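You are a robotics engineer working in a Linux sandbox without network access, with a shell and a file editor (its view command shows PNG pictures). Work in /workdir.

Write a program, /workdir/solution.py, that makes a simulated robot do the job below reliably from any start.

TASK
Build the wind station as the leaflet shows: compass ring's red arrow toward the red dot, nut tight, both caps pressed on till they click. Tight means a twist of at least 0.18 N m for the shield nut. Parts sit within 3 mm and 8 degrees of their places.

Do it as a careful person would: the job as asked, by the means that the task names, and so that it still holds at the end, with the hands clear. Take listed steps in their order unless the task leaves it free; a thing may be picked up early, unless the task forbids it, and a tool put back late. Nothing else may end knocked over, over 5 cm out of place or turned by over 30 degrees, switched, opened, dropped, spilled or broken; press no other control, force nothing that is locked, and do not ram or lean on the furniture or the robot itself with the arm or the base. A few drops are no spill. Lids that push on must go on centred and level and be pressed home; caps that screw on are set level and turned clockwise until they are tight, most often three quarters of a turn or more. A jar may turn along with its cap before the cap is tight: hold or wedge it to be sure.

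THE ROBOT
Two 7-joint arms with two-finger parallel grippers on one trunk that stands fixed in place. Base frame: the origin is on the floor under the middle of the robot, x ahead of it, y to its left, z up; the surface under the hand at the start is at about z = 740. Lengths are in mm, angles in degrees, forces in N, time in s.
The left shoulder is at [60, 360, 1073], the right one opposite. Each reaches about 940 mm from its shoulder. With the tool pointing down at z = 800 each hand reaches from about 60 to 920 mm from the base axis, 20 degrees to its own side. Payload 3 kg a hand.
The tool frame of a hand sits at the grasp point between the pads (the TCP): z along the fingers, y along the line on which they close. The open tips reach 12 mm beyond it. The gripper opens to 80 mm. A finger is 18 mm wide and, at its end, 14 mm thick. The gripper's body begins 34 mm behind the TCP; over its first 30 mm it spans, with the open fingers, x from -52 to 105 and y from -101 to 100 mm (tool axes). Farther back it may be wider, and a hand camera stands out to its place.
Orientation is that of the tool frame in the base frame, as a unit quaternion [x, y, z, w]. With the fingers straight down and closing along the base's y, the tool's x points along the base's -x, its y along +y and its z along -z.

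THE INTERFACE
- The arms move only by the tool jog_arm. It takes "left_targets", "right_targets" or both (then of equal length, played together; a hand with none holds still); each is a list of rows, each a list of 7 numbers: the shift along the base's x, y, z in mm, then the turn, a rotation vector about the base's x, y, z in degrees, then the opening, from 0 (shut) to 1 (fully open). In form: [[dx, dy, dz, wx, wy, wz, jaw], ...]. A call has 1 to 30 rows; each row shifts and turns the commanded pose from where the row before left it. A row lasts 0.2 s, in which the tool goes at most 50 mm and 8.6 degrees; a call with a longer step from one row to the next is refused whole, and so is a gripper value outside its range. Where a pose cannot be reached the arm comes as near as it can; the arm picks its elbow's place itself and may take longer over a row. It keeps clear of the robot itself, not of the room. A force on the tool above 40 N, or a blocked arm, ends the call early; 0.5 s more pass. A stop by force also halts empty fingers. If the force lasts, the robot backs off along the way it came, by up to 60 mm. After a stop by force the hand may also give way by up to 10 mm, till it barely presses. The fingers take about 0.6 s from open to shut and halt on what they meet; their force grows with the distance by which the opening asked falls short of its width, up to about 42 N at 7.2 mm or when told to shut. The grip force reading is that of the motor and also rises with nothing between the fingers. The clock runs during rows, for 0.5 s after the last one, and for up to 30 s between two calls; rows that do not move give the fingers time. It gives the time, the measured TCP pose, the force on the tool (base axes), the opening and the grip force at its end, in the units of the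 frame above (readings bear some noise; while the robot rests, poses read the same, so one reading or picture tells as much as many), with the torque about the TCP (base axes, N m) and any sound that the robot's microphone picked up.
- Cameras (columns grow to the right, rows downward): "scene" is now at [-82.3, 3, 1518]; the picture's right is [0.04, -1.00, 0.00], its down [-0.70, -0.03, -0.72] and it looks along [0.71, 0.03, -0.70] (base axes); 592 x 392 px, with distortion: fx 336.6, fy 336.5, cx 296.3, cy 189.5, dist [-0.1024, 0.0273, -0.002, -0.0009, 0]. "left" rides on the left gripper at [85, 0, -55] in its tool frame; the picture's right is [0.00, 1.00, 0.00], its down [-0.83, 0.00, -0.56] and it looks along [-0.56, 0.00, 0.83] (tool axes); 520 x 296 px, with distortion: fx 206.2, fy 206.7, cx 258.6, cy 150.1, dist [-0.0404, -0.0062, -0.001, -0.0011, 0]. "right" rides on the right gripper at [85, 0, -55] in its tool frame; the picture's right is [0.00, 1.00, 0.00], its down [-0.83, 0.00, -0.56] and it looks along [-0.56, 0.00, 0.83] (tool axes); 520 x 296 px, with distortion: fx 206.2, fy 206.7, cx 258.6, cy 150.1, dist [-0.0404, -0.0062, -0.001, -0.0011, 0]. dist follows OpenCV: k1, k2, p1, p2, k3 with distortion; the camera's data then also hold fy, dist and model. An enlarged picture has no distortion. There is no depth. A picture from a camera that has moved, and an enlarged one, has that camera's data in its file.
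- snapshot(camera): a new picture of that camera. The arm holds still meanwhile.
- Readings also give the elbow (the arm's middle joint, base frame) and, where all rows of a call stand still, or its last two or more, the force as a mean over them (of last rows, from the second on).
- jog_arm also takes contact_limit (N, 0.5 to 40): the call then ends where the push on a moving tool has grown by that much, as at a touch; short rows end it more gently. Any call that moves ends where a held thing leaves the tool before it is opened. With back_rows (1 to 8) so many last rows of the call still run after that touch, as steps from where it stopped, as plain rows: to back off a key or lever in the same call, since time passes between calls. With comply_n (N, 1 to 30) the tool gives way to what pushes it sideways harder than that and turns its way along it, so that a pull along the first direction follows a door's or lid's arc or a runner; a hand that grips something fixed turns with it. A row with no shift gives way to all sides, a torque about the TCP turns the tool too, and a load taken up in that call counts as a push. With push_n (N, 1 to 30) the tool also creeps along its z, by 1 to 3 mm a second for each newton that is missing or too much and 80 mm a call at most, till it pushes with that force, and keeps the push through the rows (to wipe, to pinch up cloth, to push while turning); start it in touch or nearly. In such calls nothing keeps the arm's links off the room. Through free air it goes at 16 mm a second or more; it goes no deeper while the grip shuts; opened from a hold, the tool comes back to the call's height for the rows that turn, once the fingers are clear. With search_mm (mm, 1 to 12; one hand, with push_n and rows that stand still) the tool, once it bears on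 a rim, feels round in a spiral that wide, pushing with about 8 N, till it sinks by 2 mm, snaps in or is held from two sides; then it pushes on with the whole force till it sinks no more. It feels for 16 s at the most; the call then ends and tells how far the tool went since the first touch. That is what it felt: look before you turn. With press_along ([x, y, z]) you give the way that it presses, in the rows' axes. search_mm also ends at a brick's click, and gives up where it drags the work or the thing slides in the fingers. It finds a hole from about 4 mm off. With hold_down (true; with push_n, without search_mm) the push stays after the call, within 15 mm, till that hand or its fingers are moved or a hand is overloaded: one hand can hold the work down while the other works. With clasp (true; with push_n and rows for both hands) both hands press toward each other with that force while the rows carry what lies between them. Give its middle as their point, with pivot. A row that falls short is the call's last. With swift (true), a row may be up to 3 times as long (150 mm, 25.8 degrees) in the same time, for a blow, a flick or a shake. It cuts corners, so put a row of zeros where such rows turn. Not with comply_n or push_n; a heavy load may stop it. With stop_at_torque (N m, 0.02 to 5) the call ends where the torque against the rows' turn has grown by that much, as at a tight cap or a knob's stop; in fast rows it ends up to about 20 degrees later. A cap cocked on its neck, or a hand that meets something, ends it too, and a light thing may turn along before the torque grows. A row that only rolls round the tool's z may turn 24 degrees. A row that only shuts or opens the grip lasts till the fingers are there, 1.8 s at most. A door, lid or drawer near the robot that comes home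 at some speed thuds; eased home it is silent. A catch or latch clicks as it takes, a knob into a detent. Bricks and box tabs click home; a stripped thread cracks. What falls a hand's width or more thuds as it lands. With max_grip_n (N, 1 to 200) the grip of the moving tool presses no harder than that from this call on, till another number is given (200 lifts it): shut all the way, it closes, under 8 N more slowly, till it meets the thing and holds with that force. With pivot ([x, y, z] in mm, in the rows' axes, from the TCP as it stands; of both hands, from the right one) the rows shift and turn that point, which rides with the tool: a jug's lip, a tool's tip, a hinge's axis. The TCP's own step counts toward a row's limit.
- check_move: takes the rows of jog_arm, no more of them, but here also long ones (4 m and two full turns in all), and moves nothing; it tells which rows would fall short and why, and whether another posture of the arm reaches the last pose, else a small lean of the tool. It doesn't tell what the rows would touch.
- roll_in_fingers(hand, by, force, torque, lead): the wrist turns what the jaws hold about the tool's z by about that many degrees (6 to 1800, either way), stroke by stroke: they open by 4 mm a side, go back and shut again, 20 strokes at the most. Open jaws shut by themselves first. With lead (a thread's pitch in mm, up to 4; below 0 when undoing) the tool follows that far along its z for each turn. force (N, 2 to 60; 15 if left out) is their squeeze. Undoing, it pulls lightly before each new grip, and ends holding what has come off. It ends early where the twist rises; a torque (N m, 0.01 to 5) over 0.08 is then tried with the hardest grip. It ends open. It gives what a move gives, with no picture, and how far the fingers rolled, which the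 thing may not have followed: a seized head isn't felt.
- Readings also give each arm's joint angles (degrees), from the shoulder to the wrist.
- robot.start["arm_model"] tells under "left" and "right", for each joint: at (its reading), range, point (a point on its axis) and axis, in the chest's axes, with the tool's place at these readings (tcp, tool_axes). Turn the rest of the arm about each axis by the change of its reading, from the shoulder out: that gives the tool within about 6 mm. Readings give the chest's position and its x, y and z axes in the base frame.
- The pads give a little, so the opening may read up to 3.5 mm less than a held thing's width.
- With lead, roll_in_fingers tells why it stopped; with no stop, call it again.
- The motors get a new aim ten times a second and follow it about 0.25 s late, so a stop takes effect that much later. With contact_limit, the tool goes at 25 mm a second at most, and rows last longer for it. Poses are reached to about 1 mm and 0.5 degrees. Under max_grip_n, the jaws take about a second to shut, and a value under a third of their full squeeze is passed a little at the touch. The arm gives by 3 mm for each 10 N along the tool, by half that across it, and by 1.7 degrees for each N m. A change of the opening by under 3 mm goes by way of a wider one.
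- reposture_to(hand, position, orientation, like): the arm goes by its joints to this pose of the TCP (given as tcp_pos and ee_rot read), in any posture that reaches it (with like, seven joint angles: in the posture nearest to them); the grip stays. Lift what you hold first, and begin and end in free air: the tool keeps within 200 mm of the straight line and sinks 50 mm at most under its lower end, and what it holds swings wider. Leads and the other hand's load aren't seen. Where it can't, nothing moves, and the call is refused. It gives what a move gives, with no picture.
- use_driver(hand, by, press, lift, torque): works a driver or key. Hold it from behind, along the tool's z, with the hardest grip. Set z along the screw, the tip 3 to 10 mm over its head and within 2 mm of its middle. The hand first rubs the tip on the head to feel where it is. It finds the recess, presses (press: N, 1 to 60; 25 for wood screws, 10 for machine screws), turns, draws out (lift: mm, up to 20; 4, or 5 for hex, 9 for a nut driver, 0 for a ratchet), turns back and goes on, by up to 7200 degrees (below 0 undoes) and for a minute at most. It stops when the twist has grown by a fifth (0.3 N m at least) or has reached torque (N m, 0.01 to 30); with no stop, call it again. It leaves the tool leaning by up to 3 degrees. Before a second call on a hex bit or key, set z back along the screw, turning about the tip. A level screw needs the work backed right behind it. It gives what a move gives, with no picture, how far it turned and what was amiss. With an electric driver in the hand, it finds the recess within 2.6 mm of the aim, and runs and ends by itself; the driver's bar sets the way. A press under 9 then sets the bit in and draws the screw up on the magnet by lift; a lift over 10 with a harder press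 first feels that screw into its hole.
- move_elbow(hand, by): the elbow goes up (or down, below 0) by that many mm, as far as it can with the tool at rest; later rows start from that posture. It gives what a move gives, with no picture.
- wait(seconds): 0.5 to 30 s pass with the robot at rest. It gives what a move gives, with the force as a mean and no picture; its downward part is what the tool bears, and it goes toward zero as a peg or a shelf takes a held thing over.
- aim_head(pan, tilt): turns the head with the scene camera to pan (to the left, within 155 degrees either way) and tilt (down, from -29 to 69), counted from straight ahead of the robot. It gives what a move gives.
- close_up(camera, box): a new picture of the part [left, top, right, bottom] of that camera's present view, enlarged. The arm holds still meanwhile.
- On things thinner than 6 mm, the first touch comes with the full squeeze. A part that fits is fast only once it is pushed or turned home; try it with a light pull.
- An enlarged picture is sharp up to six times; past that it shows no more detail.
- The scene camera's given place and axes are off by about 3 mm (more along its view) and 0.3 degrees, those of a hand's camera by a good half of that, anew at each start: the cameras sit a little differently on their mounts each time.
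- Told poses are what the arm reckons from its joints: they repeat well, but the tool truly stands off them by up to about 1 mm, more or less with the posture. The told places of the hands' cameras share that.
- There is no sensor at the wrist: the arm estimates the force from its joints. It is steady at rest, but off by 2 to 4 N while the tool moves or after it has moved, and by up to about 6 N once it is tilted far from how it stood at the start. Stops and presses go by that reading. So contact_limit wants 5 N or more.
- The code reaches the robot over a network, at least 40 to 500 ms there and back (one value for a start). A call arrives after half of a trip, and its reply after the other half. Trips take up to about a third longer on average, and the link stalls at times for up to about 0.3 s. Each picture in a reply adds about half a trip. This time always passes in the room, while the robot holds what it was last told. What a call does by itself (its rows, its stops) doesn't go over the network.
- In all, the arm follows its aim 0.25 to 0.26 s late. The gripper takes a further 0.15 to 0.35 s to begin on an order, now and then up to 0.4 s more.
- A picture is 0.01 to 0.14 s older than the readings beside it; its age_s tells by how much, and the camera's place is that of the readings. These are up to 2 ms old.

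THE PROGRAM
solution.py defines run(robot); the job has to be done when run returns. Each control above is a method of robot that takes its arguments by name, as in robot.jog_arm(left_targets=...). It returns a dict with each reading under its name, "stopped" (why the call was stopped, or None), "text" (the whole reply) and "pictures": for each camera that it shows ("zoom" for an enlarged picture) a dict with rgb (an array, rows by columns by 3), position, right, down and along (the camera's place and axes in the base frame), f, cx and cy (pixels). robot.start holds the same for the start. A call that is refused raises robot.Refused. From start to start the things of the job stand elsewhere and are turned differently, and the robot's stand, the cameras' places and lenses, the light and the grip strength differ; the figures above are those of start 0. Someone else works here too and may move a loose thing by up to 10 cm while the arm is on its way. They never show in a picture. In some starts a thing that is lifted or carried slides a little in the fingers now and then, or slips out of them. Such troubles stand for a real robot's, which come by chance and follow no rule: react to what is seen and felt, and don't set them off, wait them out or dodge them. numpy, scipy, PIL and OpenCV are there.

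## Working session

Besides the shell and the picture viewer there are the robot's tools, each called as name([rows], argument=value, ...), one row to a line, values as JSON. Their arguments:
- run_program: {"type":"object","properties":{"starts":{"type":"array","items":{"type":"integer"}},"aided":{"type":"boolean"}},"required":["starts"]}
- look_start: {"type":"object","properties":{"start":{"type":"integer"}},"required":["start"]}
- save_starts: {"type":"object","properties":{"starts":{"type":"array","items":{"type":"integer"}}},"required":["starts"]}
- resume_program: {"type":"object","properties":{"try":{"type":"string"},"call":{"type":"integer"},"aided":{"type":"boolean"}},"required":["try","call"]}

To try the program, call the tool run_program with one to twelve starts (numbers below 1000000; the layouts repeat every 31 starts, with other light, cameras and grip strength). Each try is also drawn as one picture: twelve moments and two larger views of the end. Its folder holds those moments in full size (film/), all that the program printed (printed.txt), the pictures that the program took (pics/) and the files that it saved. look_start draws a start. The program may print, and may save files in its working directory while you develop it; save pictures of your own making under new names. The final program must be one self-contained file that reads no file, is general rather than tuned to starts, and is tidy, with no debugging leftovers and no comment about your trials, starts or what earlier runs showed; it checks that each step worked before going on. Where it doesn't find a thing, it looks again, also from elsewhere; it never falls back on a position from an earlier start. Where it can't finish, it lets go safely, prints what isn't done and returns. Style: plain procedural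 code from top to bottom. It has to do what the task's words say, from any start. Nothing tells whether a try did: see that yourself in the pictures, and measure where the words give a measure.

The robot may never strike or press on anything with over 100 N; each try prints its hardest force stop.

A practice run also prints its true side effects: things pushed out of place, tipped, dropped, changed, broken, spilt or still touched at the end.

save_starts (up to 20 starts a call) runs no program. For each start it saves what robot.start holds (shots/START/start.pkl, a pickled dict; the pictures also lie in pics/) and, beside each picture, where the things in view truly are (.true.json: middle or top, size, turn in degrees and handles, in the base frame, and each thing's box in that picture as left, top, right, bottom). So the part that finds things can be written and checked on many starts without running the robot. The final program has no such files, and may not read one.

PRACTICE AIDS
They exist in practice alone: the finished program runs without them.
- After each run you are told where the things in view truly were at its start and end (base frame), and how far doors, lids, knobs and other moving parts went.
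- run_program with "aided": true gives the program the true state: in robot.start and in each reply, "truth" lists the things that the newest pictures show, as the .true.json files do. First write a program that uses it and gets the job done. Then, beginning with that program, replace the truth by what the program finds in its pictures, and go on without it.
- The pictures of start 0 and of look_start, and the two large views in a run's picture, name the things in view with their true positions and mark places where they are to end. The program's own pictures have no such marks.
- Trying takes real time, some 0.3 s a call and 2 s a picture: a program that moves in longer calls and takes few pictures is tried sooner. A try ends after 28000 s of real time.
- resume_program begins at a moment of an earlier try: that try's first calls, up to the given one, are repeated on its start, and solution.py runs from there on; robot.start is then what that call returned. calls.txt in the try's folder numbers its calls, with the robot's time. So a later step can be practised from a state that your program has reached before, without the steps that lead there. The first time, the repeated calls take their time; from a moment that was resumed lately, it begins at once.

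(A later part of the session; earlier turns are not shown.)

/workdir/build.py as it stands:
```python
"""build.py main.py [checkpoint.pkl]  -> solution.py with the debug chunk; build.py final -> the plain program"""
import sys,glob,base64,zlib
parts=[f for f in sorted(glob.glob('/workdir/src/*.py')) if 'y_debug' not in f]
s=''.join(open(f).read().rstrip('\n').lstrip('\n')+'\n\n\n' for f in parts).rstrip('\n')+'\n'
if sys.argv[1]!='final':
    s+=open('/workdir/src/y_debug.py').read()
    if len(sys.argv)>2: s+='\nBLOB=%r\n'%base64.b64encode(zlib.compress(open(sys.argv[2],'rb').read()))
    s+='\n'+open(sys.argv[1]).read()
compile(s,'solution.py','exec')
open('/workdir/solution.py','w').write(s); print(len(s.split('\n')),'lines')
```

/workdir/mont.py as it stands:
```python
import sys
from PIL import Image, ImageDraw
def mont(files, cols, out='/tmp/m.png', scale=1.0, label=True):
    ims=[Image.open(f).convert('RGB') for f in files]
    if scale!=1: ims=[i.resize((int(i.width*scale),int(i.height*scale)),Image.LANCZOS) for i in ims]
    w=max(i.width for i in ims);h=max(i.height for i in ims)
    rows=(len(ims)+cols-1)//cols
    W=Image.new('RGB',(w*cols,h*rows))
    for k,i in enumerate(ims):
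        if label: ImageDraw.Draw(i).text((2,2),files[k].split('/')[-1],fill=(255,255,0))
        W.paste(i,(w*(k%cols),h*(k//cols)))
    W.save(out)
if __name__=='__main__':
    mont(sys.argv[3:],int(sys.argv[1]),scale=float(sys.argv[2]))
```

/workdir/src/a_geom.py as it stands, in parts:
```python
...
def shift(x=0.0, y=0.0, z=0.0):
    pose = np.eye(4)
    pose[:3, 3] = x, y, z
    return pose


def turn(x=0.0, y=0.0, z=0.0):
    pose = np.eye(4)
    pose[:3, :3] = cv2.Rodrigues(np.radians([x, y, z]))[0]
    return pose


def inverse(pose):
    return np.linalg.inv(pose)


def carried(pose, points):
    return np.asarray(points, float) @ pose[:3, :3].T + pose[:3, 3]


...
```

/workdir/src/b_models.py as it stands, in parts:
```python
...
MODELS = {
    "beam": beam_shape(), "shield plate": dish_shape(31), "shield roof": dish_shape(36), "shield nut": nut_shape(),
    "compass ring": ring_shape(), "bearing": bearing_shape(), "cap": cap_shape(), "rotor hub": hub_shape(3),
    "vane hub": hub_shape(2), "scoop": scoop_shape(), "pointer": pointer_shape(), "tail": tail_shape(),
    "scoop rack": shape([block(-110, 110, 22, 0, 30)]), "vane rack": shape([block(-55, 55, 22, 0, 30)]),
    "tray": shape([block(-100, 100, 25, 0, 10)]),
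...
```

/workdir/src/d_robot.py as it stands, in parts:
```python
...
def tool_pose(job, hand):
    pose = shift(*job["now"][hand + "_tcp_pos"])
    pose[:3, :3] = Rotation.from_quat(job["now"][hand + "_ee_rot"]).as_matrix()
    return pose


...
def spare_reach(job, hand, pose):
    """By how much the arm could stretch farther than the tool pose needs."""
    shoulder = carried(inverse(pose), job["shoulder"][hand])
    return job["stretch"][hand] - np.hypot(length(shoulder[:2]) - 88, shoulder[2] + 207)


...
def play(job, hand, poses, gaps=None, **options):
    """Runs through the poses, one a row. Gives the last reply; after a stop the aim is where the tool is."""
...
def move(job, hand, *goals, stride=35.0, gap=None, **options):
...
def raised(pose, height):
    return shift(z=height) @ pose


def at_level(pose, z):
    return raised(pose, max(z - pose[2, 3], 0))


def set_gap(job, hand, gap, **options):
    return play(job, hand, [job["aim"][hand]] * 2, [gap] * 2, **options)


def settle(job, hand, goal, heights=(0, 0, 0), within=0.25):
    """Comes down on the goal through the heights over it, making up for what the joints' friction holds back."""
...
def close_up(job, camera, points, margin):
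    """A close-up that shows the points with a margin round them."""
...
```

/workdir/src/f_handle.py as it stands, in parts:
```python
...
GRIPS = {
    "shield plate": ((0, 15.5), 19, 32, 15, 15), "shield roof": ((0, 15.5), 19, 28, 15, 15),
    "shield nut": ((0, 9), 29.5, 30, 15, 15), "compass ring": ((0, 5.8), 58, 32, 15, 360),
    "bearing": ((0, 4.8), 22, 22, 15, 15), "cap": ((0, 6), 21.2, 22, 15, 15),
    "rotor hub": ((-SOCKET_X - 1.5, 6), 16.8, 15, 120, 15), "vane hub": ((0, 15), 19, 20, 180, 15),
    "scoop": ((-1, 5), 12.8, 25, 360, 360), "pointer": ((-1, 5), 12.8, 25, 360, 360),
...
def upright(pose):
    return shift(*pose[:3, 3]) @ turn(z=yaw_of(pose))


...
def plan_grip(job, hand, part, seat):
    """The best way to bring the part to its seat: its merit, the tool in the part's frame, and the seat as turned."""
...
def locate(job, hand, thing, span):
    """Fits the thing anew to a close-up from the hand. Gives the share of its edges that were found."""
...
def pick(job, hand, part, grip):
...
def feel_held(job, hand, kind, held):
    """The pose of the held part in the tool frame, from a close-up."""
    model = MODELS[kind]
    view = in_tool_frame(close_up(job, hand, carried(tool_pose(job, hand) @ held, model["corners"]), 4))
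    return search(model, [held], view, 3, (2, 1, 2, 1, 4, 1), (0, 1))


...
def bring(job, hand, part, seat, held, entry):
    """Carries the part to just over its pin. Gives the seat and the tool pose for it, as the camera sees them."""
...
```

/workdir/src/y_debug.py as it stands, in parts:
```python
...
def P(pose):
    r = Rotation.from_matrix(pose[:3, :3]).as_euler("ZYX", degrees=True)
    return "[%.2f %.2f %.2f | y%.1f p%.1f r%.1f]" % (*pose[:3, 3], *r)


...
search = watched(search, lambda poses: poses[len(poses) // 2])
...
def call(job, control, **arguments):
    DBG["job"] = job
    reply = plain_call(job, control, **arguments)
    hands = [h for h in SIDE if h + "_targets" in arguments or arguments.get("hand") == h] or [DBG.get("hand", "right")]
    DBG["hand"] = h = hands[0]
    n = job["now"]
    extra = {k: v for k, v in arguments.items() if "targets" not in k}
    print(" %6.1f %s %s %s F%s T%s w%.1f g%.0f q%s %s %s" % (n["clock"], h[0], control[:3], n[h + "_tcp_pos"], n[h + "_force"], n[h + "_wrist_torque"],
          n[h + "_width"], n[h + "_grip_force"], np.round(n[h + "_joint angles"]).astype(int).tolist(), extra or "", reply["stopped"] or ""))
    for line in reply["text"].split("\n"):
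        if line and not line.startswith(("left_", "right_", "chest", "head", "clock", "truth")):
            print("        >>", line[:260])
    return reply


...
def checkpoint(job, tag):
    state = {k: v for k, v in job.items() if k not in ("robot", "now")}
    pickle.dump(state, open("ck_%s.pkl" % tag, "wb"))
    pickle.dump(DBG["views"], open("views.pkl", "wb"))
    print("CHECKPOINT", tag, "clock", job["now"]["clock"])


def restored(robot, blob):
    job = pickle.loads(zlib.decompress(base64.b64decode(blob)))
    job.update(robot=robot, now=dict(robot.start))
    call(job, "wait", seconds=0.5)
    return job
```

run_program(starts=[0], aided=true)

```text
start 0: the program ran to its end; ended at 115 s after 62 calls; force stops 0; side effects: none; picture: runs/009_start0/film.png
truly, at the start (base frame, mm): spindle bearing middle [636.0, 63.0, 753.0], turned -98.0 degrees; spindle bearing middle [629.0, 14.0, 753.0], turned -98.0 degrees; rotor hub middle [624.0, 155.0, 752.0], turned -76.0 degrees; wind scoop middle [709.0, 313.0, 775.0], turned 102.0 degrees; wind scoop middle [782.0, 328.0, 775.0], turned 102.0 degrees; wind scoop middle [855.0, 344.0, 775.0], turned 102.0 degrees; compass ring middle [627.0, -185.0, 745.0], turned -45.0 degrees; vane hub middle [658.0, -304.0, 752.0], turned -79.0 degrees; vane tail middle [962.0, -305.0, 785.0], turned -106.0 degrees; vane pointer middle [907.0, -277.0, 768.0], turned -106.0 degrees; shield plate middle [717.0, 106.0, 751.0], turned -82.0 degrees; shield plate middle [731.0, -36.0, 751.0], turned -78.0 degrees; shield plate middle [730.0, -131.0, 751.0], turned -103.0 degrees; shield roof middle [824.0, -305.0, 751.0], turned -104.0 degrees; spindle cap middle [621.0, -35.0, 758.0], turned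 -98.0 degrees; spindle cap middle [614.0, -85.0, 758.0], turned -98.0 degrees
truly, at the end (base frame, mm): spindle bearing middle [636.0, 63.0, 753.0], turned -98.0 degrees; spindle bearing middle [629.0, 14.0, 753.0], turned -98.0 degrees; rotor hub middle [624.0, 155.0, 752.0], turned -76.0 degrees; wind scoop middle [709.0, 313.0, 775.0], turned 102.0 degrees; wind scoop middle [782.0, 328.0, 775.0], turned 102.0 degrees; wind scoop middle [855.0, 344.0, 775.0], turned 102.0 degrees; compass ring middle [627.0, -185.0, 745.0], turned -45.0 degrees; vane hub middle [658.0, -304.0, 752.0], turned -79.0 degrees; vane tail middle [962.0, -305.0, 785.0], turned -106.0 degrees; vane pointer middle [907.0, -277.0, 768.0], turned -106.0 degrees; shield plate middle [717.0, 106.0, 751.0], turned -82.0 degrees; shield plate middle [830.0, -30.0, 794.0], turned -79.0 degrees; shield plate middle [830.0, -31.0, 776.0], turned -88.0 degrees; shield roof middle [824.0, -305.0, 751.0], turned -104.0 degrees; spindle cap middle [621.0, -35.0, 758.0], turned -98.0 degrees; spindle cap middle [614.0, -85.0, 758.0], turned -98.0 degrees
76 [-13.45 -0.08 22.06 | y33.7 p-27.5 r162.8] d=[0.22, -0.77, 0.24, 0.11, -0.01, -0.18]
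   FIT 13 beam 0.68 [829.73 -31.57 738.23 | y-90.0 p0.0 r0.0] d=[-0.34, 0.13, 0.0, 0.0, 0.0, 0.0]
   98.2 r jog [828.6, -31.3, 892.7] F[-1.2, 1.0, -1.7] T[0.04, -0.1, -0.08] w17.6 g26 q[-6, 63, 41, 72, -54, 29, -161]  
        >> right joints allow a turn about the tool's z of: [330.0, -50.0]
   99.3 r jog [829.5, -31.2, 885.8] F[1.4, -0.4, -1.4] T[0.13, 0.04, 0.05] w17.6 g25 q[-6, 63, 40, 72, -54, 29, -161]  
        >> right joints allow a turn about the tool's z of: [330.0, -50.0]
  100.4 r jog [829.5, -32.0, 882.6] F[2.0, 0.9, -0.5] T[0.03, 0.19, -0.12] w17.6 g25 q[-5, 64, 40, 72, -54, 28, -160]  
        >> right joints allow a turn about the tool's z of: [330.0, -50.0]
GOAL [829.50 -31.81 812.07 | y29.4 p-32.1 r-180.0]
  102.9 r jog [829.7, -31.5, 867.5] F[1.7, -0.1, -0.1] T[0.04, 0.06, 0.05] w17.6 g25 q[-5, 65, 39, 71, -55, 27, -160] {'contact_limit': 6} 
        >> right joints allow a turn about the tool's z of: [330.0, -50.0]
  106.2 r jog [829.6, -31.3, 819.6] F[3.6, 2.1, -0.8] T[0.05, 0.18, 0.08] w17.6 g25 q[-3, 70, 36, 68, -56, 24, -159] {'contact_limit': 6} stopped in row 11 (right hand): the force on the tool changed by as much as was asked; the commanded pose now lies on the row's line, as far along as the tool got
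        >> right joints allow a turn about the tool's z of: [330.0, -50.0]
        >> stopped in row 11 (right hand): the force on the tool changed by as much as was asked; the commanded pose now lies on the row's line, as far along as the tool got
  110.1 r jog [829.4, -30.9, 808.1] F[1.3, 0.0, 1.4] T[0.16, 0.01, 0.0] w17.6 g25 q[-2, 71, 36, 67, -56, 24, -159] {'contact_limit': 6} 
        >> right joints allow a turn about the tool's z of: [330.0, -50.0]
PART [-0.92 -0.07 44.03 | y89.8 p-0.1 r0.0]
  111.6 r jog [829.3, -31.1, 807.0] F[0.9, -0.4, -0.3] T[0.19, 0.01, -0.05] w33.6 g0 q[-2, 71, 36, 67, -56, 24, -159]  
        >> right joints allow a turn about the tool's z of: [330.0, -50.0]
  113.0 r jog [829.1, -31.9, 847.0] F[1.7, -0.1, -1.7] T[0.04, 0.1, -0.09] w59.6 g0 q[-4, 67, 38, 70, -55, 26, -160]  
        >> right joints allow a turn about the tool's z of: [330.0, -50.0]
   FIT 14 shield plate 0.36 [831.44 -31.06 785.50 | y-0.0 p0.0 r0.0] d=[1.71, 0.51, -0.73, 0.0, 0.0, 0.0]
  114.7 r wai [829.1, -31.8, 846.9] F[1.8, 0.3, -1.9] T[0.02, 0.1, -0.07] w59.6 g0 q[-4, 67, 38, 70, -55, 26, -160] {'seconds': 0.5} 
CHECKPOINT end clock 114.7
```

```bash
cd /workdir && sed -i 's/("left_", "right_", "chest", "head", "clock", "truth")/("left_", "right_", "chest", "head", "clock", "truth", "left joints", "right joints", "stopped in")/; s/reply\["stopped"\] or ""))/(reply["stopped"] or "")[:75]))/' src/y_debug.py && grep -v ">>" runs/009_start0/printed.txt | cut -c1-190 | head -62; python3 mont.py 3 1.0 runs/009_start0/f0{04,05,06,07,08,09,10,13,14}.jpg
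```

```text
    5.6 l jog [640.4, 480.7, 931.2] F[-0.3, -0.3, -0.9] T[-0.11, -0.13, -0.03] w79.9 g0 q[-28, 19, 8, 118, -132, -6, -58]  
   FIT 1 other 0.69 [0.09 -1.95 -0.81 | y-0.0 p0.0 r0.0] d=[0.09, -1.95, -0.81, 0.01, 0.0, -0.01]
   11.6 r jog [639.6, -478.7, 929.8] F[2.1, 0.3, -1.8] T[-0.02, 0.08, -0.03] w79.9 g0 q[-30, 20, 10, 118, -132, -5, -58]  
   FIT 2 other 0.70 [1.12 0.22 -2.70 | y-0.0 p0.0 r0.0] d=[1.12, 0.22, -2.7, 0.02, 0.0, -0.01]
   15.9 l jog [480.0, 500.4, 981.0] F[1.9, 0.4, -0.9] T[-0.13, 0.29, -0.05] w79.9 g0 q[-46, -12, 27, 145, 8, 46, -135]  
   19.7 r jog [479.9, -498.8, 979.2] F[0.5, -0.9, -0.5] T[0.13, 0.1, -0.01] w79.9 g0 q[-49, -12, 30, 145, 9, 45, -135]  
   STOCK 3 17 [('rotor hub', [624.0, 158.0], np.float64(0.84)), ('vane hub', [659.0, -308.0], np.float64(0.82)), ('shield plate', [732.0, -135.0], np.float64(0.82)), ('shield plate', [733.0,
   35.9 r jog [756.3, -167.2, 890.7] F[1.9, -0.6, -2.0] T[0.21, 0.08, -0.08] w79.9 g0 q[-17, 42, 30, 103, -71, 12, -128]  
   38.7 r jog [756.1, -32.1, 890.6] F[1.4, -0.5, -1.6] T[0.12, 0.22, -0.02] w79.9 g0 q[-7, 50, 34, 93, -67, 18, -135]  
   FIT 4 beam 0.51 [829.73 -31.64 740.00 | y-90.1 p0.0 r0.0] d=[-2.54, 1.99, 0.0, 0.0, 0.0, 0.02]
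   FIT 5 beam 0.78 [829.97 -31.70 738.23 | y-90.0 p0.0 r0.0] d=[0.24, -0.06, -1.77, 0.0, 0.0, 0.01]
   FIT 6 beam 0.78 [829.97 -31.70 738.23 | y-90.0 p0.0 r0.0] d=[0.24, -0.06, -1.77, 0.0, 0.0, 0.01]
   40.5 r wai [756.1, -32.3, 890.6] F[1.4, -0.3, -1.4] T[0.11, 0.22, -0.02] w79.9 g0 q[-7, 50, 34, 93, -67, 18, -135] {'seconds': 0.5} 
CHECKPOINT ready clock 40.5
PLAN 5.425045583919107 [729.54 -133.25 765.88 | y15.0 p-32.0 r180.0] [829.97 -31.70 794.11 | y30.0 p-32.0 r180.0]
   43.4 r jog [728.8, -132.8, 816.2] F[2.3, 0.4, -1.9] T[0.19, 0.07, -0.07] w79.9 g0 q[-8, 47, 23, 101, -80, 11, -114]  
   FIT 7 shield plate 0.83 [730.45 -133.00 739.50 | y0.0 p0.0 r0.0] d=[0.91, 0.25, -0.5, 0.0, 0.0, 0.0]
   45.5 r jog [729.7, -132.5, 795.5] F[1.7, -0.4, -1.6] T[0.18, 0.17, 0.05] w32.6 g0 q[-6, 50, 21, 99, -83, 10, -112]  
   47.0 r jog [729.9, -132.9, 773.5] F[1.0, -1.7, -2.1] T[0.19, -0.04, 0.03] w32.6 g0 q[-5, 53, 20, 96, -88, 9, -107]  
   48.3 r jog [731.4, -132.8, 765.3] F[1.6, -0.1, -2.9] T[0.12, -0.07, 0.04] w32.6 g0 q[-5, 54, 19, 95, -89, 9, -106]  
   49.5 r jog [730.3, -132.9, 765.3] F[1.4, 0.3, -2.7] T[0.11, -0.02, -0.03] w32.6 g0 q[-5, 54, 19, 96, -89, 9, -106]  
   51.8 r jog [729.8, -133.1, 765.2] F[1.5, 0.5, -2.8] T[0.09, 0.05, -0.07] w18.1 g24 q[-5, 54, 20, 96, -87, 9, -108] {'max_grip_n': 30} 
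   53.5 r jog [729.6, -133.2, 795.6] F[1.4, -0.8, -2.2] T[0.2, 0.01, 0.08] w18.1 g24 q[-7, 50, 22, 99, -83, 10, -112]  
   55.0 r jog [729.7, -132.8, 900.0] F[1.7, -0.1, -2.8] T[0.15, 0.04, -0.04] w18.1 g24 q[-15, 38, 32, 107, -67, 16, -127]  
   56.9 r jog [789.9, -53.8, 892.1] F[1.3, 0.3, -2.7] T[0.11, 0.04, -0.06] w18.1 g24 q[-12, 56, 42, 86, -58, 24, -155]  
   FIT 8 shield plate 0.82 [-12.65 0.02 22.25 | y17.6 p-30.4 r170.6] d=[0.32, -0.11, 0.05, -0.14, 0.02, -0.03]
   FIT 9 beam 0.75 [830.08 -31.69 738.23 | y-90.0 p0.0 r0.0] d=[0.11, 0.01, 0.0, 0.0, 0.0, 0.0]
   59.1 r jog [828.5, -31.4, 891.8] F[0.7, -0.3, -2.5] T[0.17, -0.03, -0.15] w18.1 g24 q[-7, 64, 42, 72, -55, 30, -161]  
   60.2 r jog [829.6, -32.1, 885.6] F[0.9, -0.3, -1.3] T[0.16, 0.07, 0.01] w18.1 g24 q[-7, 64, 43, 71, -55, 30, -162]  
   61.3 r jog [828.8, -32.3, 881.7] F[0.4, 0.8, -1.1] T[0.0, 0.01, 0.09] w18.1 g24 q[-6, 64, 42, 72, -55, 29, -161]  
   62.4 r jog [829.7, -32.2, 881.8] F[0.9, 0.6, -1.9] T[0.02, -0.02, 0.13] w18.1 g24 q[-6, 64, 42, 71, -55, 29, -161]  
GOAL [829.32 -32.25 793.80 | y29.9 p-31.7 r-179.7]
   65.0 r jog [829.3, -31.8, 867.8] F[0.5, 2.3, -0.8] T[0.18, 0.12, 0.14] w18.1 g24 q[-6, 66, 41, 71, -56, 28, -161] {'contact_limit': 6} 
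   68.7 r jog [829.1, -31.7, 801.7] F[2.7, 2.9, -0.1] T[0.27, 0.2, 0.13] w18.1 g24 q[-3, 73, 38, 66, -57, 24, -160] {'contact_limit': 6} 
   72.7 r jog [829.2, -31.5, 789.8] F[2.4, 4.0, 1.9] T[0.18, 0.13, 0.07] w18.1 g24 q[-2, 74, 37, 65, -57, 24, -160] {'contact_limit': 6} 
PART [-0.69 -0.12 26.00 | y105.0 p0.0 r-0.1]
   75.1 r jog [829.1, -31.5, 789.7] F[1.0, 0.4, -0.4] T[0.11, 0.04, 0.04] w34.2 g0 q[-2, 74, 37, 65, -57, 24, -160]  
   76.4 r jog [829.2, -32.7, 828.3] F[0.0, -0.5, -1.6] T[0.15, -0.05, -0.06] w60.1 g0 q[-4, 69, 38, 68, -56, 26, -160]  
   FIT 10 shield plate 0.39 [831.36 -31.80 767.67 | y15.0 p0.0 r0.0] d=[1.28, -0.11, -0.56, 0.0, 0.0, 0.0]
   78.1 r wai [829.2, -32.5, 828.1] F[0.0, -0.2, -1.9] T[0.13, -0.06, -0.1] w60.1 g0 q[-4, 69, 38, 68, -56, 26, -160] {'seconds': 0.5} 
PLAN 5.425306007342507 [730.26 -37.11 765.88 | y30.0 p-32.0 r180.0] [830.08 -31.69 812.11 | y30.0 p-32.0 r180.0]
   81.1 r jog [729.8, -36.6, 816.5] F[1.9, 0.2, -2.2] T[0.24, 0.19, -0.04] w79.9 g0 q[-5, 54, 30, 94, -70, 13, -136]  
   FIT 11 shield plate 0.81 [731.04 -36.99 739.35 | y0.0 p0.0 r0.0] d=[0.77, 0.12, -0.65, 0.0, 0.0, 0.0]
   83.7 r jog [729.9, -36.4, 795.8] F[0.9, 0.4, -0.1] T[-0.04, 0.14, -0.01] w64.3 g0 q[-3, 57, 28, 92, -72, 12, -135]  
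   85.9 r jog [731.2, -36.5, 773.0] F[0.0, -1.0, -0.2] T[0.14, 0.02, 0.09] w32.8 g0 q[-2, 60, 26, 90, -73, 10, -134]  
   87.0 r jog [731.5, -37.6, 766.0] F[1.5, -0.1, -0.7] T[0.09, 0.09, 0.09] w32.8 g0 q[-2, 60, 26, 89, -74, 10, -133]  
   88.2 r jog [730.5, -36.6, 764.8] F[1.9, -0.3, -0.6] T[0.12, 0.13, 0.12] w32.8 g0 q[-1, 60, 25, 89, -74, 10, -133]  
   90.9 r jog [730.7, -36.4, 765.1] F[1.4, -0.4, 0.5] T[0.14, 0.1, 0.09] w17.6 g25 q[-1, 60, 25, 89, -74, 10, -132] {'max_grip_n': 30} 
   92.6 r jog [730.6, -36.8, 795.0] F[1.3, 0.2, -0.1] T[0.04, 0.11, 0.0] w17.6 g25 q[-3, 56, 27, 92, -72, 11, -134]  
   94.3 r jog [730.7, -36.2, 900.2] F[1.5, 0.1, -2.2] T[0.14, 0.13, -0.06] w17.6 g25 q[-11, 46, 38, 99, -61, 18, -144]  
   96.1 r jog [789.8, -52.5, 892.2] F[0.6, -0.8, -0.8] T[0.21, 0.0, -0.04] w17.6 g25 q[-11, 55, 40, 86, -57, 23, -154]  
   FIT 12 shield plate 0.76 [-13.45 -0.08 22.06 | y33.7 p-27.5 r162.8] d=[0.22, -0.77, 0.24, 0.11, -0.01, -0.18]
   FIT 13 beam 0.68 [829.73 -31.57 738.23 | y-90.0 p0.0 r0.0] d=[-0.34, 0.13, 0.0, 0.0, 0.0, 0.0]
   98.2 r jog [828.6, -31.3, 892.7] F[-1.2, 1.0, -1.7] T[0.04, -0.1, -0.08] w17.6 g26 q[-6, 63, 41, 72, -54, 29, -161]  
   99.3 r jog [829.5, -31.2, 885.8] F[1.4, -0.4, -1.4] T[0.13, 0.04, 0.05] w17.6 g25 q[-6, 63, 40, 72, -54, 29, -161]  
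  100.4 r jog [829.5, -32.0, 882.6] F[2.0, 0.9, -0.5] T[0.03, 0.19, -0.12] w17.6 g25 q[-5, 64, 40, 72, -54, 28, -160]  
GOAL [829.50 -31.81 812.07 | y29.4 p-32.1 r-180.0]
  102.9 r jog [829.7, -31.5, 867.5] F[1.7, -0.1, -0.1] T[0.04, 0.06, 0.05] w17.6 g25 q[-5, 65, 39, 71, -55, 27, -160] {'contact_limit': 6} 
  106.2 r jog [829.6, -31.3, 819.6] F[3.6, 2.1, -0.8] T[0.05, 0.18, 0.08] w17.6 g25 q[-3, 70, 36, 68, -56, 24, -159] {'contact_limit': 6} stopped in row 11 (right hand): the force on the too
  110.1 r jog [829.4, -30.9, 808.1] F[1.3, 0.0, 1.4] T[0.16, 0.01, 0.0] w17.6 g25 q[-2, 71, 36, 67, -56, 24, -159] {'contact_limit': 6} 
PART [-0.92 -0.07 44.03 | y89.8 p-0.1 r0.0]
  111.6 r jog [829.3, -31.1, 807.0] F[0.9, -0.4, -0.3] T[0.19, 0.01, -0.05] w33.6 g0 q[-2, 71, 36, 67, -56, 24, -159]  
```

View /tmp/m.png

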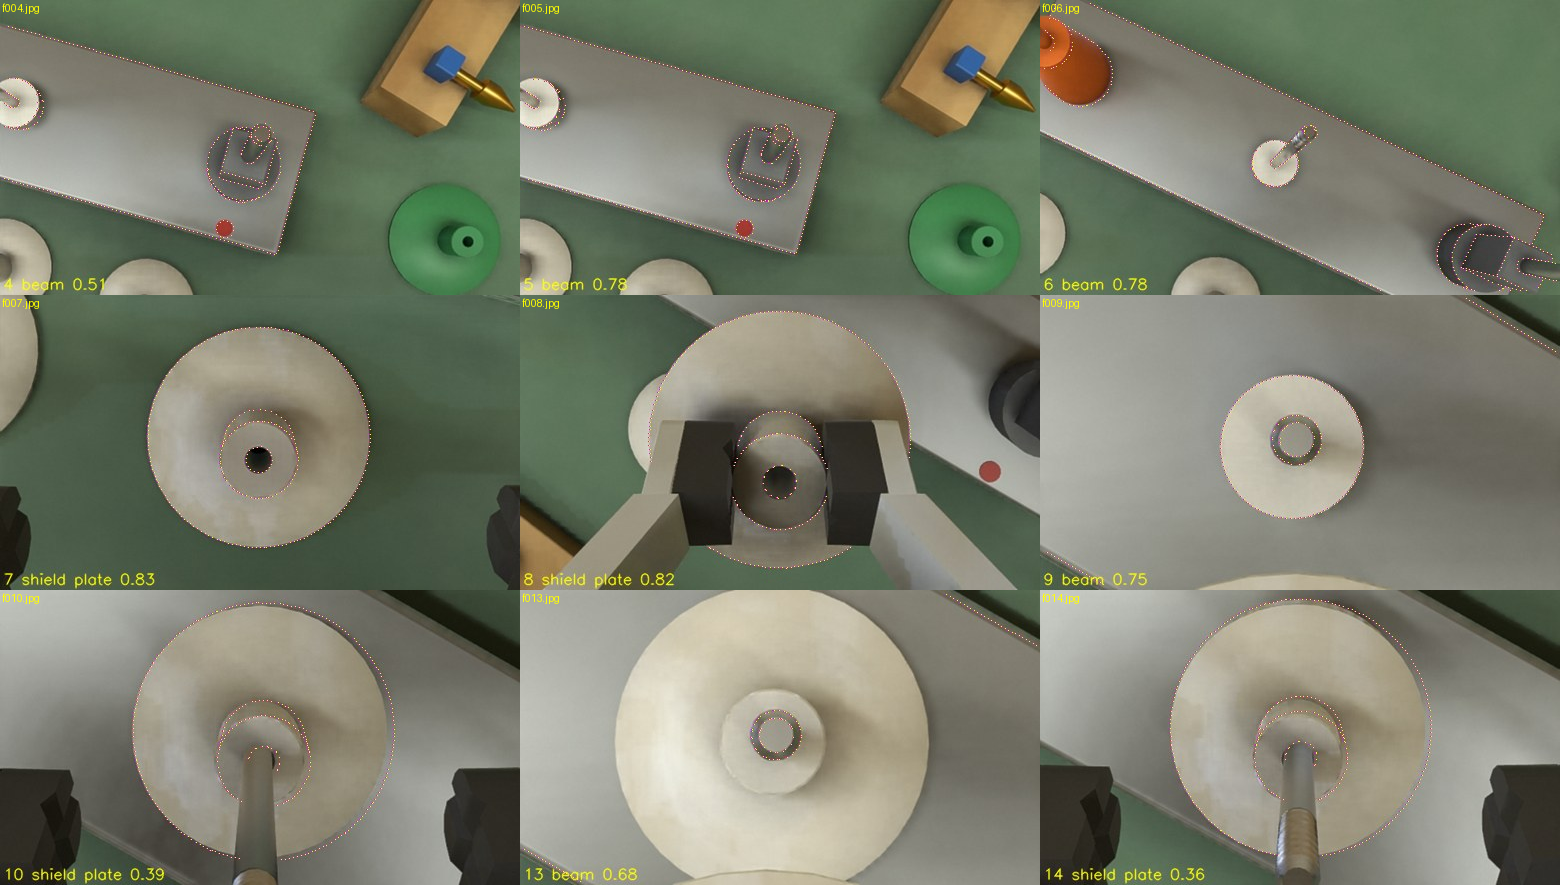

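```bash
cd /workdir && tail -3 runs/009_start0/calls.txt | cut -c1-150; cat > ex.py <<'E'
def try_mount(job, hand, kind, local, entry, key=lambda t: t["pose"][1, 3], release=True, extra=0):
    part = min((t for t in job["things"] if t["kind"] == kind), key=key)
    seat = job["beam"]["pose"] @ local
    value, grip, seat = plan_grip(job, hand, part, seat)
    print("PLAN", kind, round(value, 1), P(part["pose"] @ grip), P(seat @ grip))
    held = pick(job, hand, part, grip)
    move(job, hand, at_level(job["aim"][hand], 900))
    seat, goal, held = bring(job, hand, part, seat, held, entry)
    settle(job, hand, raised(goal, entry + 2), (4, 0, 0))
    print("GOAL", P(goal))
    r = move(job, hand, raised(job["aim"][hand], -12), stride=2, contact_limit=6)
    if not r["stopped"]:
        r = move(job, hand, raised(job["aim"][hand], -entry + 10 - extra), stride=3, contact_limit=6)
    print("PART", P(inverse(job["beam"]["pose"]) @ tool_pose(job, hand) @ held))
    part["pose"] = seat
    job["mounted"].append(part)
    job["held"] = held
    if release:
        set_gap(job, hand, GRIPS[kind][1] + 10)
        move(job, hand, raised(job["aim"][hand], 45), gap=70)
        locate(job, hand, part, 4)
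    return part
E
cat ex.py > e.py; cat >> e.py <<'E'
def run(robot):
    job = restored(robot, BLOB)
    for k, t in enumerate(job["mounted"]):
        t["pose"] = job["beam"]["pose"] @ shift(z=25 + 18 * k)
    hand = "right"
    try:
        try_mount(job, hand, "shield plate", shift(z=61), 50)
        try_mount(job, hand, "shield roof", shift(z=79), 32)
        call(job, "wait", seconds=0.5); checkpoint(job, "roof")
        try_mount(job, hand, "shield nut", shift(z=102), 14, release=False)
        feel_held(job, hand, "shield nut", job["held"])
        call(job, "wait", seconds=0.5)
    finally:
        checkpoint(job, "end")
E
python3 build.py e.py runs/009_start0/ck_end.pkl
```

```text
60 113.0 s jog_arm
61 113.2 s close_up
62 114.7 s wait
1008 lines
```

resume_program(try="009_start0", call=62, aided=true)

```text
start 0: the program ran to its end; ended at 214 s after 62 calls; force stops 0; side effects: wind nut is still touched; picture: runs/010_start0/film.png
truly, at the start (base frame, mm): spindle bearing middle [636.0, 63.0, 753.0], turned -98.0 degrees; spindle bearing middle [629.0, 14.0, 753.0], turned -98.0 degrees; rotor hub middle [624.0, 155.0, 752.0], turned -76.0 degrees; wind scoop middle [709.0, 313.0, 775.0], turned 102.0 degrees; wind scoop middle [782.0, 328.0, 775.0], turned 102.0 degrees; wind scoop middle [855.0, 344.0, 775.0], turned 102.0 degrees; compass ring middle [627.0, -185.0, 745.0], turned -45.0 degrees; vane hub middle [658.0, -304.0, 752.0], turned -79.0 degrees; vane tail middle [962.0, -305.0, 785.0], turned -106.0 degrees; vane pointer middle [907.0, -277.0, 768.0], turned -106.0 degrees; shield plate middle [717.0, 106.0, 751.0], turned -82.0 degrees; shield plate middle [731.0, -36.0, 751.0], turned -78.0 degrees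; shield plate middle [730.0, -131.0, 751.0], turned -103.0 degrees; shield roof middle [824.0, -305.0, 751.0], turned -104.0 degrees; spindle cap middle [621.0, -35.0, 758.0], turned -98.0 degrees; spindle cap middle [614.0, -85.0, 758.0], turned -98.0 degrees
truly, at the end (base frame, mm): spindle bearing middle [636.0, 63.0, 753.0], turned -98.0 degrees; spindle bearing middle [629.0, 14.0, 753.0], turned -98.0 degrees; rotor hub middle [624.0, 155.0, 752.0], turned -76.0 degrees; wind scoop middle [709.0, 313.0, 775.0], turned 102.0 degrees; wind scoop middle [782.0, 328.0, 775.0], turned 102.0 degrees; wind scoop middle [855.0, 344.0, 775.0], turned 102.0 degrees; compass ring middle [627.0, -185.0, 745.0], turned -45.0 degrees; vane hub middle [658.0, -304.0, 752.0], turned -79.0 degrees; vane tail middle [962.0, -305.0, 785.0], turned -106.0 degrees; vane pointer middle [907.0, -277.0, 768.0], turned -106.0 degrees; shield plate middle [830.0, -31.0, 812.0], turned -82.0 degrees; shield plate middle [830.0, -30.0, 794.0], turned -79.0 degrees; shield plate middle [830.0, -31.0, 776.0], turned -88.0 degrees; shield roof middle [830.0, -31.0, 830.0], turned -75.0 degrees; spindle cap middle [621.0, -35.0, 758.0], turned -98.0 degrees; spindle cap middle [614.0, -85.0, 758.0], turned -98.0 degrees
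r180.0]
  188.9 r jog [668.1, -390.8, 809.3] F[0.5, -1.2, -1.9] T[0.28, 0.03, 0.03] w79.9 g0 q[-18, 33, 12, 118, -90, 17, -74]  
   FIT 9 shield nut 0.73 [669.62 -388.09 739.88 | y0.0 p0.0 r0.0] d=[1.79, 1.54, -0.12, 0.0, 0.0, 0.0]
  191.0 r jog [669.9, -389.0, 789.1] F[1.5, -0.6, -0.2] T[0.15, 0.05, -0.19] w50.5 g0 q[-17, 36, 11, 116, -93, 17, -71]  
  192.5 r jog [670.0, -388.4, 766.9] F[0.8, -0.2, -1.2] T[-0.01, 0.09, -0.08] w44.0 g0 q[-16, 39, 10, 114, -97, 17, -67]  
  193.7 r jog [669.5, -388.4, 759.5] F[1.2, 0.1, -2.7] T[-0.02, 0.0, -0.07] w44.0 g0 q[-16, 40, 10, 114, -98, 17, -66]  
  194.8 r jog [670.4, -388.3, 759.7] F[0.9, -0.7, -2.4] T[0.1, 0.0, -0.02] w44.0 g0 q[-16, 40, 10, 114, -98, 17, -66]  
  197.6 r jog [670.4, -388.2, 759.7] F[1.3, -0.7, -1.8] T[0.07, 0.03, -0.07] w28.8 g26 q[-16, 40, 10, 114, -98, 17, -66] {'max_grip_n': 30} 
  199.3 r jog [669.7, -388.8, 789.5] F[-0.2, -0.4, -0.8] T[0.14, 0.03, -0.07] w28.8 g26 q[-17, 36, 11, 116, -93, 16, -71]  
  201.0 r jog [669.8, -388.0, 899.6] F[1.1, 0.6, -1.2] T[0.09, 0.09, -0.18] w28.8 g26 q[-22, 21, 17, 125, -69, 18, -94]  
  204.6 r jog [804.7, -46.5, 885.0] F[2.4, -0.5, -1.5] T[0.2, 0.17, 0.12] w28.8 g26 q[-10, 59, 42, 80, -56, 29, -158]  
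   FIT 10 shield nut 0.86 [-10.52 0.02 16.75 | y-33.8 p-25.6 r-164.2] d=[-0.01, -0.27, -0.07, -0.18, 0.1, -0.21]
   FIT 11 beam 0.79 [829.62 -31.56 738.23 | y-90.0 p0.0 r0.0] d=[-0.24, -0.03, 0.0, 0.0, 0.0, 0.0]
  206.6 r jog [830.5, -31.5, 885.4] F[0.6, -0.1, -1.4] T[0.05, 0.01, 0.0] w28.8 g26 q[-6, 65, 43, 70, -54, 32, -162]  
  207.7 r jog [830.4, -31.9, 879.9] F[1.1, 0.2, -0.5] T[0.07, 0.08, 0.04] w28.8 g26 q[-6, 65, 43, 70, -54, 32, -162]  
  208.8 r jog [830.6, -30.7, 875.8] F[1.2, -0.7, -1.2] T[0.13, 0.11, 0.07] w28.8 g26 q[-5, 66, 42, 69, -54, 33, -163]  
  209.9 r jog [829.5, -31.3, 876.0] F[1.7, -0.8, -1.0] T[0.19, 0.17, 0.02] w28.8 g26 q[-6, 65, 42, 70, -54, 32, -162]  
GOAL [830.35 -31.21 859.99 | y29.7 p-29.8 r-179.7]
  212.0 r jog [830.3, -30.5, 867.2] F[2.9, 0.3, -1.6] T[0.29, 0.28, 0.01] w28.6 g25 q[-5, 66, 42, 69, -54, 32, -162] {'contact_limit': 6} stopped in row 7 (right hand): the force on the tool changed by as much as 
PART [-0.68 -0.12 109.21 | y150.1 p0.2 r0.1]
   FIT 12 shield nut 0.81 [-10.09 0.01 17.14 | y-33.6 p-25.2 r-164.5] d=[0.42, -0.01, 0.39, -0.09, 0.48, -0.02]
  213.7 r wai [830.3, -30.5, 867.2] F[2.3, 2.9, -2.7] T[0.18, 0.29, -0.02] w28.6 g25 q[-5, 66, 42, 69, -54, 32, -163] {'seconds': 0.5} 
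CHECKPOINT end clock 213.7
```

```bash
cd /workdir && grep "PLAN\|PART\|FIT\|contact\|>>\|CHECK" runs/010_start0/printed.txt | cut -c1-170 | head -32; python3 mont.py 3 1.0 runs/010_start0/f0{06,08,09,10,11,12}.jpg; tail -2 runs/010_start0/calls.txt; grep wait runs/010_start0/calls.txt
```

```text
PLAN shield plate 10.6 [716.85 105.78 765.88 | y30.0 p-32.0 r180.0] [829.74 -31.57 825.11 | y30.0 p-32.0 r180.0]
   FIT 1 shield plate 0.80 [716.95 105.28 739.47 | y0.0 p0.0 r0.0] d=[0.1, -0.5, -0.53, 0.0, 0.0, 0.0]
   FIT 2 shield plate 0.73 [-13.28 -0.02 22.14 | y34.4 p-27.3 r162.4] d=[0.07, -0.09, 0.38, -0.1, 0.0, 0.02]
   FIT 3 beam 0.66 [829.95 -31.57 738.23 | y-90.0 p0.0 r0.0] d=[0.22, 0.0, 0.0, 0.0, 0.0, 0.0]
  141.0 r jog [829.9, -31.6, 865.2] F[2.8, 0.0, -0.5] T[0.13, 0.24, 0.01] w17.6 g25 q[-5, 65, 39, 71, -54, 27, -161] {'contact_limit': 6} 
  144.7 r jog [829.5, -31.5, 826.0] F[2.0, 3.1, 1.8] T[0.04, 0.21, 0.07] w17.6 g24 q[-3, 69, 37, 68, -55, 24, -161] {'contact_limit': 6} 
PART [-0.35 -0.02 61.96 | y90.0 p-0.0 r-0.1]
   FIT 4 shield plate 0.82 [829.74 -31.98 799.89 | y-0.0 p0.0 r0.0] d=[-0.2, -0.41, 0.66, 0.0, 0.0, 0.0]
PLAN shield roof 9.9 [823.13 -308.24 765.85 | y0.0 p-28.0 r180.0] [830.58 -31.20 843.08 | y30.0 p-28.0 r180.0]
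   FIT 5 shield roof 0.80 [823.43 -306.96 738.94 | y0.0 p0.0 r0.0] d=[1.02, 1.28, -1.06, 0.0, 0.0, 0.0]
   FIT 6 shield roof 0.84 [-12.93 -0.10 22.47 | y-0.3 p-28.0 r-179.9] d=[0.29, 0.78, -0.01, -0.06, -0.13, -0.22]
   FIT 7 beam 0.71 [829.86 -31.53 738.23 | y-90.0 p0.0 r0.0] d=[-0.09, 0.03, 0.0, 0.0, 0.0, 0.0]
  176.9 r jog [830.6, -31.1, 865.7] F[1.7, 3.2, -0.5] T[0.11, 0.08, -0.02] w17.6 g25 q[-4, 66, 41, 68, -52, 33, -164] {'contact_limit': 6} 
  179.4 r jog [830.6, -30.9, 843.8] F[1.3, 2.7, 1.7] T[0.02, 0.07, -0.04] w17.6 g25 q[-3, 68, 40, 66, -52, 32, -164] {'contact_limit': 6} 
PART [-0.41 -0.04 79.65 | y120.0 p-0.2 r0.1]
   FIT 8 shield roof 0.85 [829.90 -31.57 817.44 | y30.0 p0.0 r0.0] d=[0.04, -0.04, 0.21, 0.0, 0.0, 0.0]
CHECKPOINT roof clock 184.2
PLAN shield nut 12.4 [668.14 -389.81 759.37 | y-30.0 p-30.0 r180.0] [830.17 -31.35 859.60 | y30.0 p-30.0 r180.0]
   FIT 9 shield nut 0.73 [669.62 -388.09 739.88 | y0.0 p0.0 r0.0] d=[1.79, 1.54, -0.12, 0.0, 0.0, 0.0]
   FIT 10 shield nut 0.86 [-10.52 0.02 16.75 | y-33.8 p-25.6 r-164.2] d=[-0.01, -0.27, -0.07, -0.18, 0.1, -0.21]
   FIT 11 beam 0.79 [829.62 -31.56 738.23 | y-90.0 p0.0 r0.0] d=[-0.24, -0.03, 0.0, 0.0, 0.0, 0.0]
  212.0 r jog [830.3, -30.5, 867.2] F[2.9, 0.3, -1.6] T[0.29, 0.28, 0.01] w28.6 g25 q[-5, 66, 42, 69, -54, 32, -162] {'contact_limit': 6} stopped in row 7 (right hand): t
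PART [-0.68 -0.12 109.21 | y150.1 p0.2 r0.1]
   FIT 12 shield nut 0.81 [-10.09 0.01 17.14 | y-33.6 p-25.2 r-164.5] d=[0.42, -0.01, 0.39, -0.09, 0.48, -0.02]
CHECKPOINT end clock 213.7
123 212.2 s close_up
124 213.7 s wait
17 40.5 s wait
40 78.1 s wait
62 114.7 s wait
63 115.9 s wait
105 184.2 s wait
124 213.7 s wait
```

View /tmp/m.png

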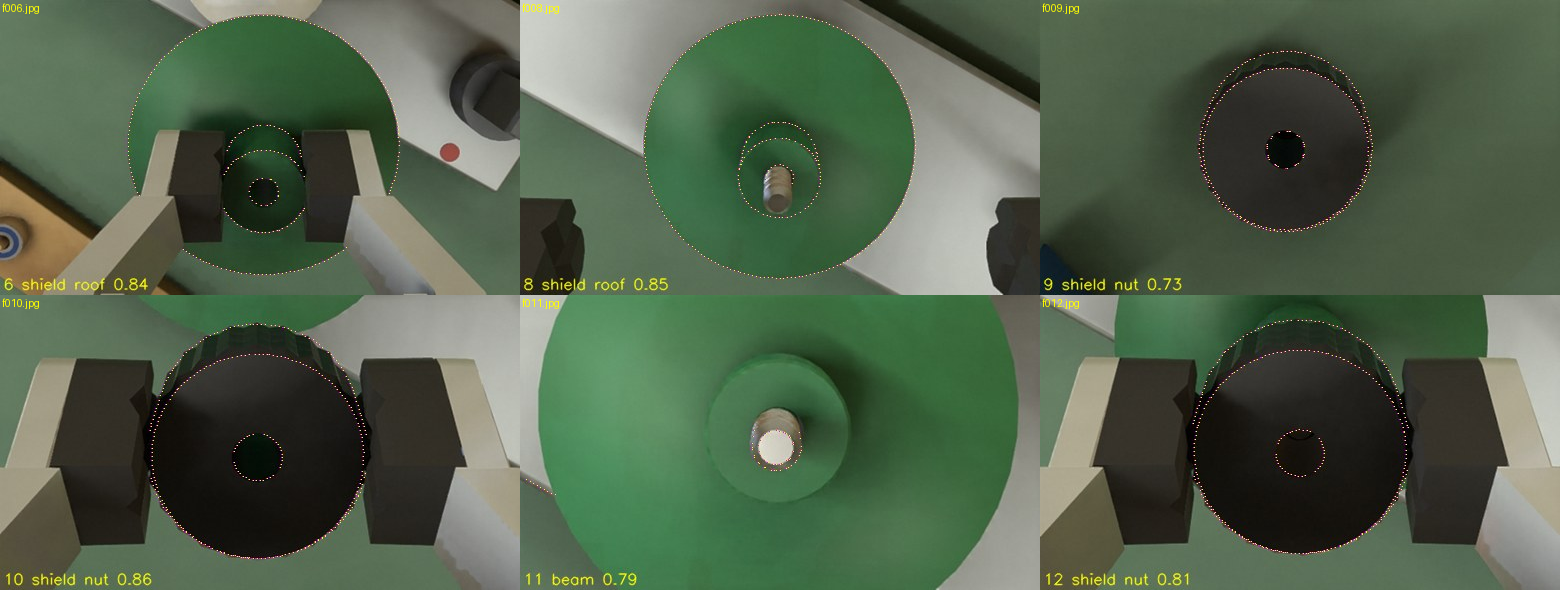

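```bash
cd /workdir && cat > e.py <<'E'
def about(point, angle):
    return shift(*point) @ turn(z=angle) @ shift(*-np.asarray(point))
def nut_height(job, hand, nut):
    view = close_up(job, hand, carried(nut["pose"], MODELS["shield nut"]["corners"]), 4)
    pose, s = search(MODELS["shield nut"], [nut["pose"]], view, 2, (1, 1, 3, 0, 0, 0), (0, 2))
    nut["pose"] = pose
    print("NUT", P(inverse(job["beam"]["pose"]) @ pose), round(s, 2))
def run(robot):
    job = restored(robot, BLOB)
    hand = "right"
    nut = job["mounted"][-1]
    axis = job["beam"]["pose"][:3, 3]
    nut["pose"] = upright(tool_pose(job, hand) @ job["held"])
    try:
        move(job, hand, raised(job["aim"][hand], -1.5), stride=1)
        nut_height(job, hand, nut)
        first = job["aim"][hand]
        print([round(spare_reach(job, hand, about(axis, -a) @ first)) for a in range(-20, 100, 10)])
        for k in range(14):
            start = job["aim"][hand]
            poses = [raised(about(axis, -a) @ start, -a / 360) for a in np.arange(6, 73, 6)]
            r = play(job, hand, poses + poses[-1:] * 2, stop_at_torque=0.25)
            if k % 2 or r["stopped"]:
                nut_height(job, hand, nut)
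            set_gap(job, hand, 38)
            move(job, hand, raised(first, -0.2 * k))
            set_gap(job, hand, 0)
        call(job, "wait", seconds=0.5)
    finally:
        checkpoint(job, "end")
E
python3 build.py e.py runs/010_start0/ck_end.pkl
```

```text
1002 lines
```

resume_program(try="010_start0", call=124, aided=true)

```text
start 0: the program ran to its end; ended at 374 s after 67 calls; force stops 0; side effects: wind nut is still touched; picture: runs/011_start0/film.png
truly, at the start (base frame, mm): spindle bearing middle [636.0, 63.0, 753.0], turned -98.0 degrees; spindle bearing middle [629.0, 14.0, 753.0], turned -98.0 degrees; rotor hub middle [624.0, 155.0, 752.0], turned -76.0 degrees; wind scoop middle [709.0, 313.0, 775.0], turned 102.0 degrees; wind scoop middle [782.0, 328.0, 775.0], turned 102.0 degrees; wind scoop middle [855.0, 344.0, 775.0], turned 102.0 degrees; compass ring middle [627.0, -185.0, 745.0], turned -45.0 degrees; vane hub middle [658.0, -304.0, 752.0], turned -79.0 degrees; vane tail middle [962.0, -305.0, 785.0], turned -106.0 degrees; vane pointer middle [907.0, -277.0, 768.0], turned -106.0 degrees; shield plate middle [717.0, 106.0, 751.0], turned -82.0 degrees; shield plate middle [731.0, -36.0, 751.0], turned -78.0 degrees; shield plate middle [730.0, -131.0, 751.0], turned -103.0 degrees; shield roof middle [824.0, -305.0, 751.0], turned -104.0 degrees; spindle cap middle [621.0, -35.0, 758.0], turned -98.0 degrees; spindle cap middle [614.0, -85.0, 758.0], turned -98.0 degrees
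truly, at the end (base frame, mm): spindle bearing middle [636.0, 63.0, 753.0], turned -98.0 degrees; spindle bearing middle [629.0, 14.0, 753.0], turned -98.0 degrees; rotor hub middle [624.0, 155.0, 752.0], turned -76.0 degrees; wind scoop middle [709.0, 313.0, 775.0], turned 102.0 degrees; wind scoop middle [782.0, 328.0, 775.0], turned 102.0 degrees; wind scoop middle [855.0, 344.0, 775.0], turned 102.0 degrees; compass ring middle [627.0, -185.0, 745.0], turned -45.0 degrees; vane hub middle [658.0, -304.0, 752.0], turned -79.0 degrees; vane tail middle [962.0, -305.0, 785.0], turned -106.0 degrees; vane pointer middle [907.0, -277.0, 768.0], turned -106.0 degrees; shield plate middle [826.0, -34.0, 812.0], turned -82.0 degrees; shield plate middle [826.0, -34.0, 794.0], turned -79.0 degrees; shield plate middle [826.0, -34.0, 776.0], turned -88.0 degrees; shield roof middle [826.0, -34.0, 830.0], turned -75.0 degrees; spindle cap middle [621.0, -35.0, 758.0], turned -98.0 degrees; spindle cap middle [614.0, -85.0, 758.0], turned -98.0 degrees
] w28.0 g25 q[0, 61, 31, 72, -41, 26, -167]  
  329.9 r jog [826.6, -32.5, 867.0] F[4.6, 5.4, -0.3] T[0.01, 0.08, -0.02] w28.0 g26 q[27, 68, 3, 44, -36, 61, -94] {'stop_at_torque': 0.25} 
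  332.3 r jog [826.6, -32.5, 867.1] F[0.7, -1.1, -0.7] T[0.04, 0.07, -0.06] w37.9 g0 q[27, 69, 3, 44, -36, 62, -94]  
  335.2 r jog [825.7, -34.3, 866.0] F[0.9, 0.5, -1.5] T[0.12, -0.07, -0.08] w37.9 g0 q[0, 61, 31, 72, -40, 26, -167]  
  337.6 r jog [826.1, -35.0, 866.4] F[3.6, -1.0, -1.2] T[0.12, -0.11, 0.01] w28.0 g25 q[0, 61, 30, 72, -40, 26, -167]  
  341.1 r jog [826.1, -32.7, 866.8] F[4.2, 5.3, -2.7] T[-0.07, 0.13, 0.05] w28.0 g26 q[27, 68, 3, 45, -35, 61, -94] {'stop_at_torque': 0.25} 
   FIT 7 shield nut 0.79 [827.31 -34.28 845.10 | y60.1 p0.0 r0.0] d=[-0.14, -0.38, -0.23, 0.0, 0.0, 0.0]
NUT [2.72 -2.31 106.87 | y150.1 p0.0 r0.0] 0.79
  343.9 r jog [826.2, -32.7, 866.9] F[0.9, -0.6, -2.0] T[0.03, -0.01, -0.02] w37.9 g0 q[27, 68, 3, 45, -35, 61, -94]  
  346.8 r jog [825.2, -33.8, 867.2] F[1.6, -0.2, 0.1] T[0.09, 0.17, 0.03] w37.9 g0 q[1, 60, 30, 73, -40, 26, -167]  
  349.5 r jog [826.1, -35.2, 867.1] F[5.0, -1.1, -0.5] T[0.02, 0.2, 0.09] w28.0 g24 q[1, 60, 30, 73, -40, 26, -167]  
  353.0 r jog [826.0, -32.9, 867.5] F[6.3, 3.5, -1.6] T[0.06, 0.1, -0.06] w28.0 g24 q[27, 68, 2, 45, -35, 61, -94] {'stop_at_torque': 0.25} 
  355.3 r jog [826.1, -32.8, 867.5] F[1.3, -0.9, -2.2] T[0.05, 0.09, -0.12] w37.9 g0 q[27, 68, 2, 45, -35, 61, -94]  
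  358.3 r jog [824.7, -34.2, 866.5] F[1.7, -0.6, -1.1] T[0.2, 0.08, 0.06] w37.9 g0 q[1, 60, 30, 73, -39, 25, -167]  
  360.7 r jog [825.2, -35.4, 866.8] F[3.1, -2.2, -1.4] T[0.04, 0.03, 0.05] w28.0 g24 q[1, 60, 30, 73, -39, 26, -167]  
  364.2 r jog [825.1, -33.2, 866.7] F[5.3, 7.3, -2.1] T[-0.07, 0.22, -0.07] w28.0 g25 q[27, 67, 2, 46, -35, 60, -94] {'stop_at_torque': 0.25} 
   FIT 8 shield nut 0.76 [826.51 -34.73 844.78 | y60.1 p0.0 r0.0] d=[-0.8, -0.45, -0.32, 0.0, 0.0, 0.0]
NUT [3.17 -3.11 106.55 | y150.1 p0.0 r0.0] 0.76
  367.1 r jog [825.2, -33.2, 866.7] F[0.4, 0.1, -1.8] T[0.02, 0.02, -0.06] w37.9 g0 q[27, 67, 2, 46, -35, 60, -94]  
  370.0 r jog [824.5, -34.6, 866.5] F[2.6, 1.4, -0.8] T[0.03, 0.17, -0.06] w37.9 g0 q[1, 60, 30, 73, -39, 25, -167]  
  372.8 r jog [824.8, -36.0, 866.4] F[4.5, -3.0, -1.8] T[0.12, 0.07, -0.05] w28.0 g25 q[1, 60, 30, 73, -39, 25, -167]  
  374.0 r wai [824.8, -36.0, 866.4] F[4.5, -2.9, -1.6] T[0.1, 0.1, -0.06] w28.0 g25 q[1, 60, 30, 73, -39, 25, -167] {'seconds': 0.5} 
CHECKPOINT end clock 374.0
```

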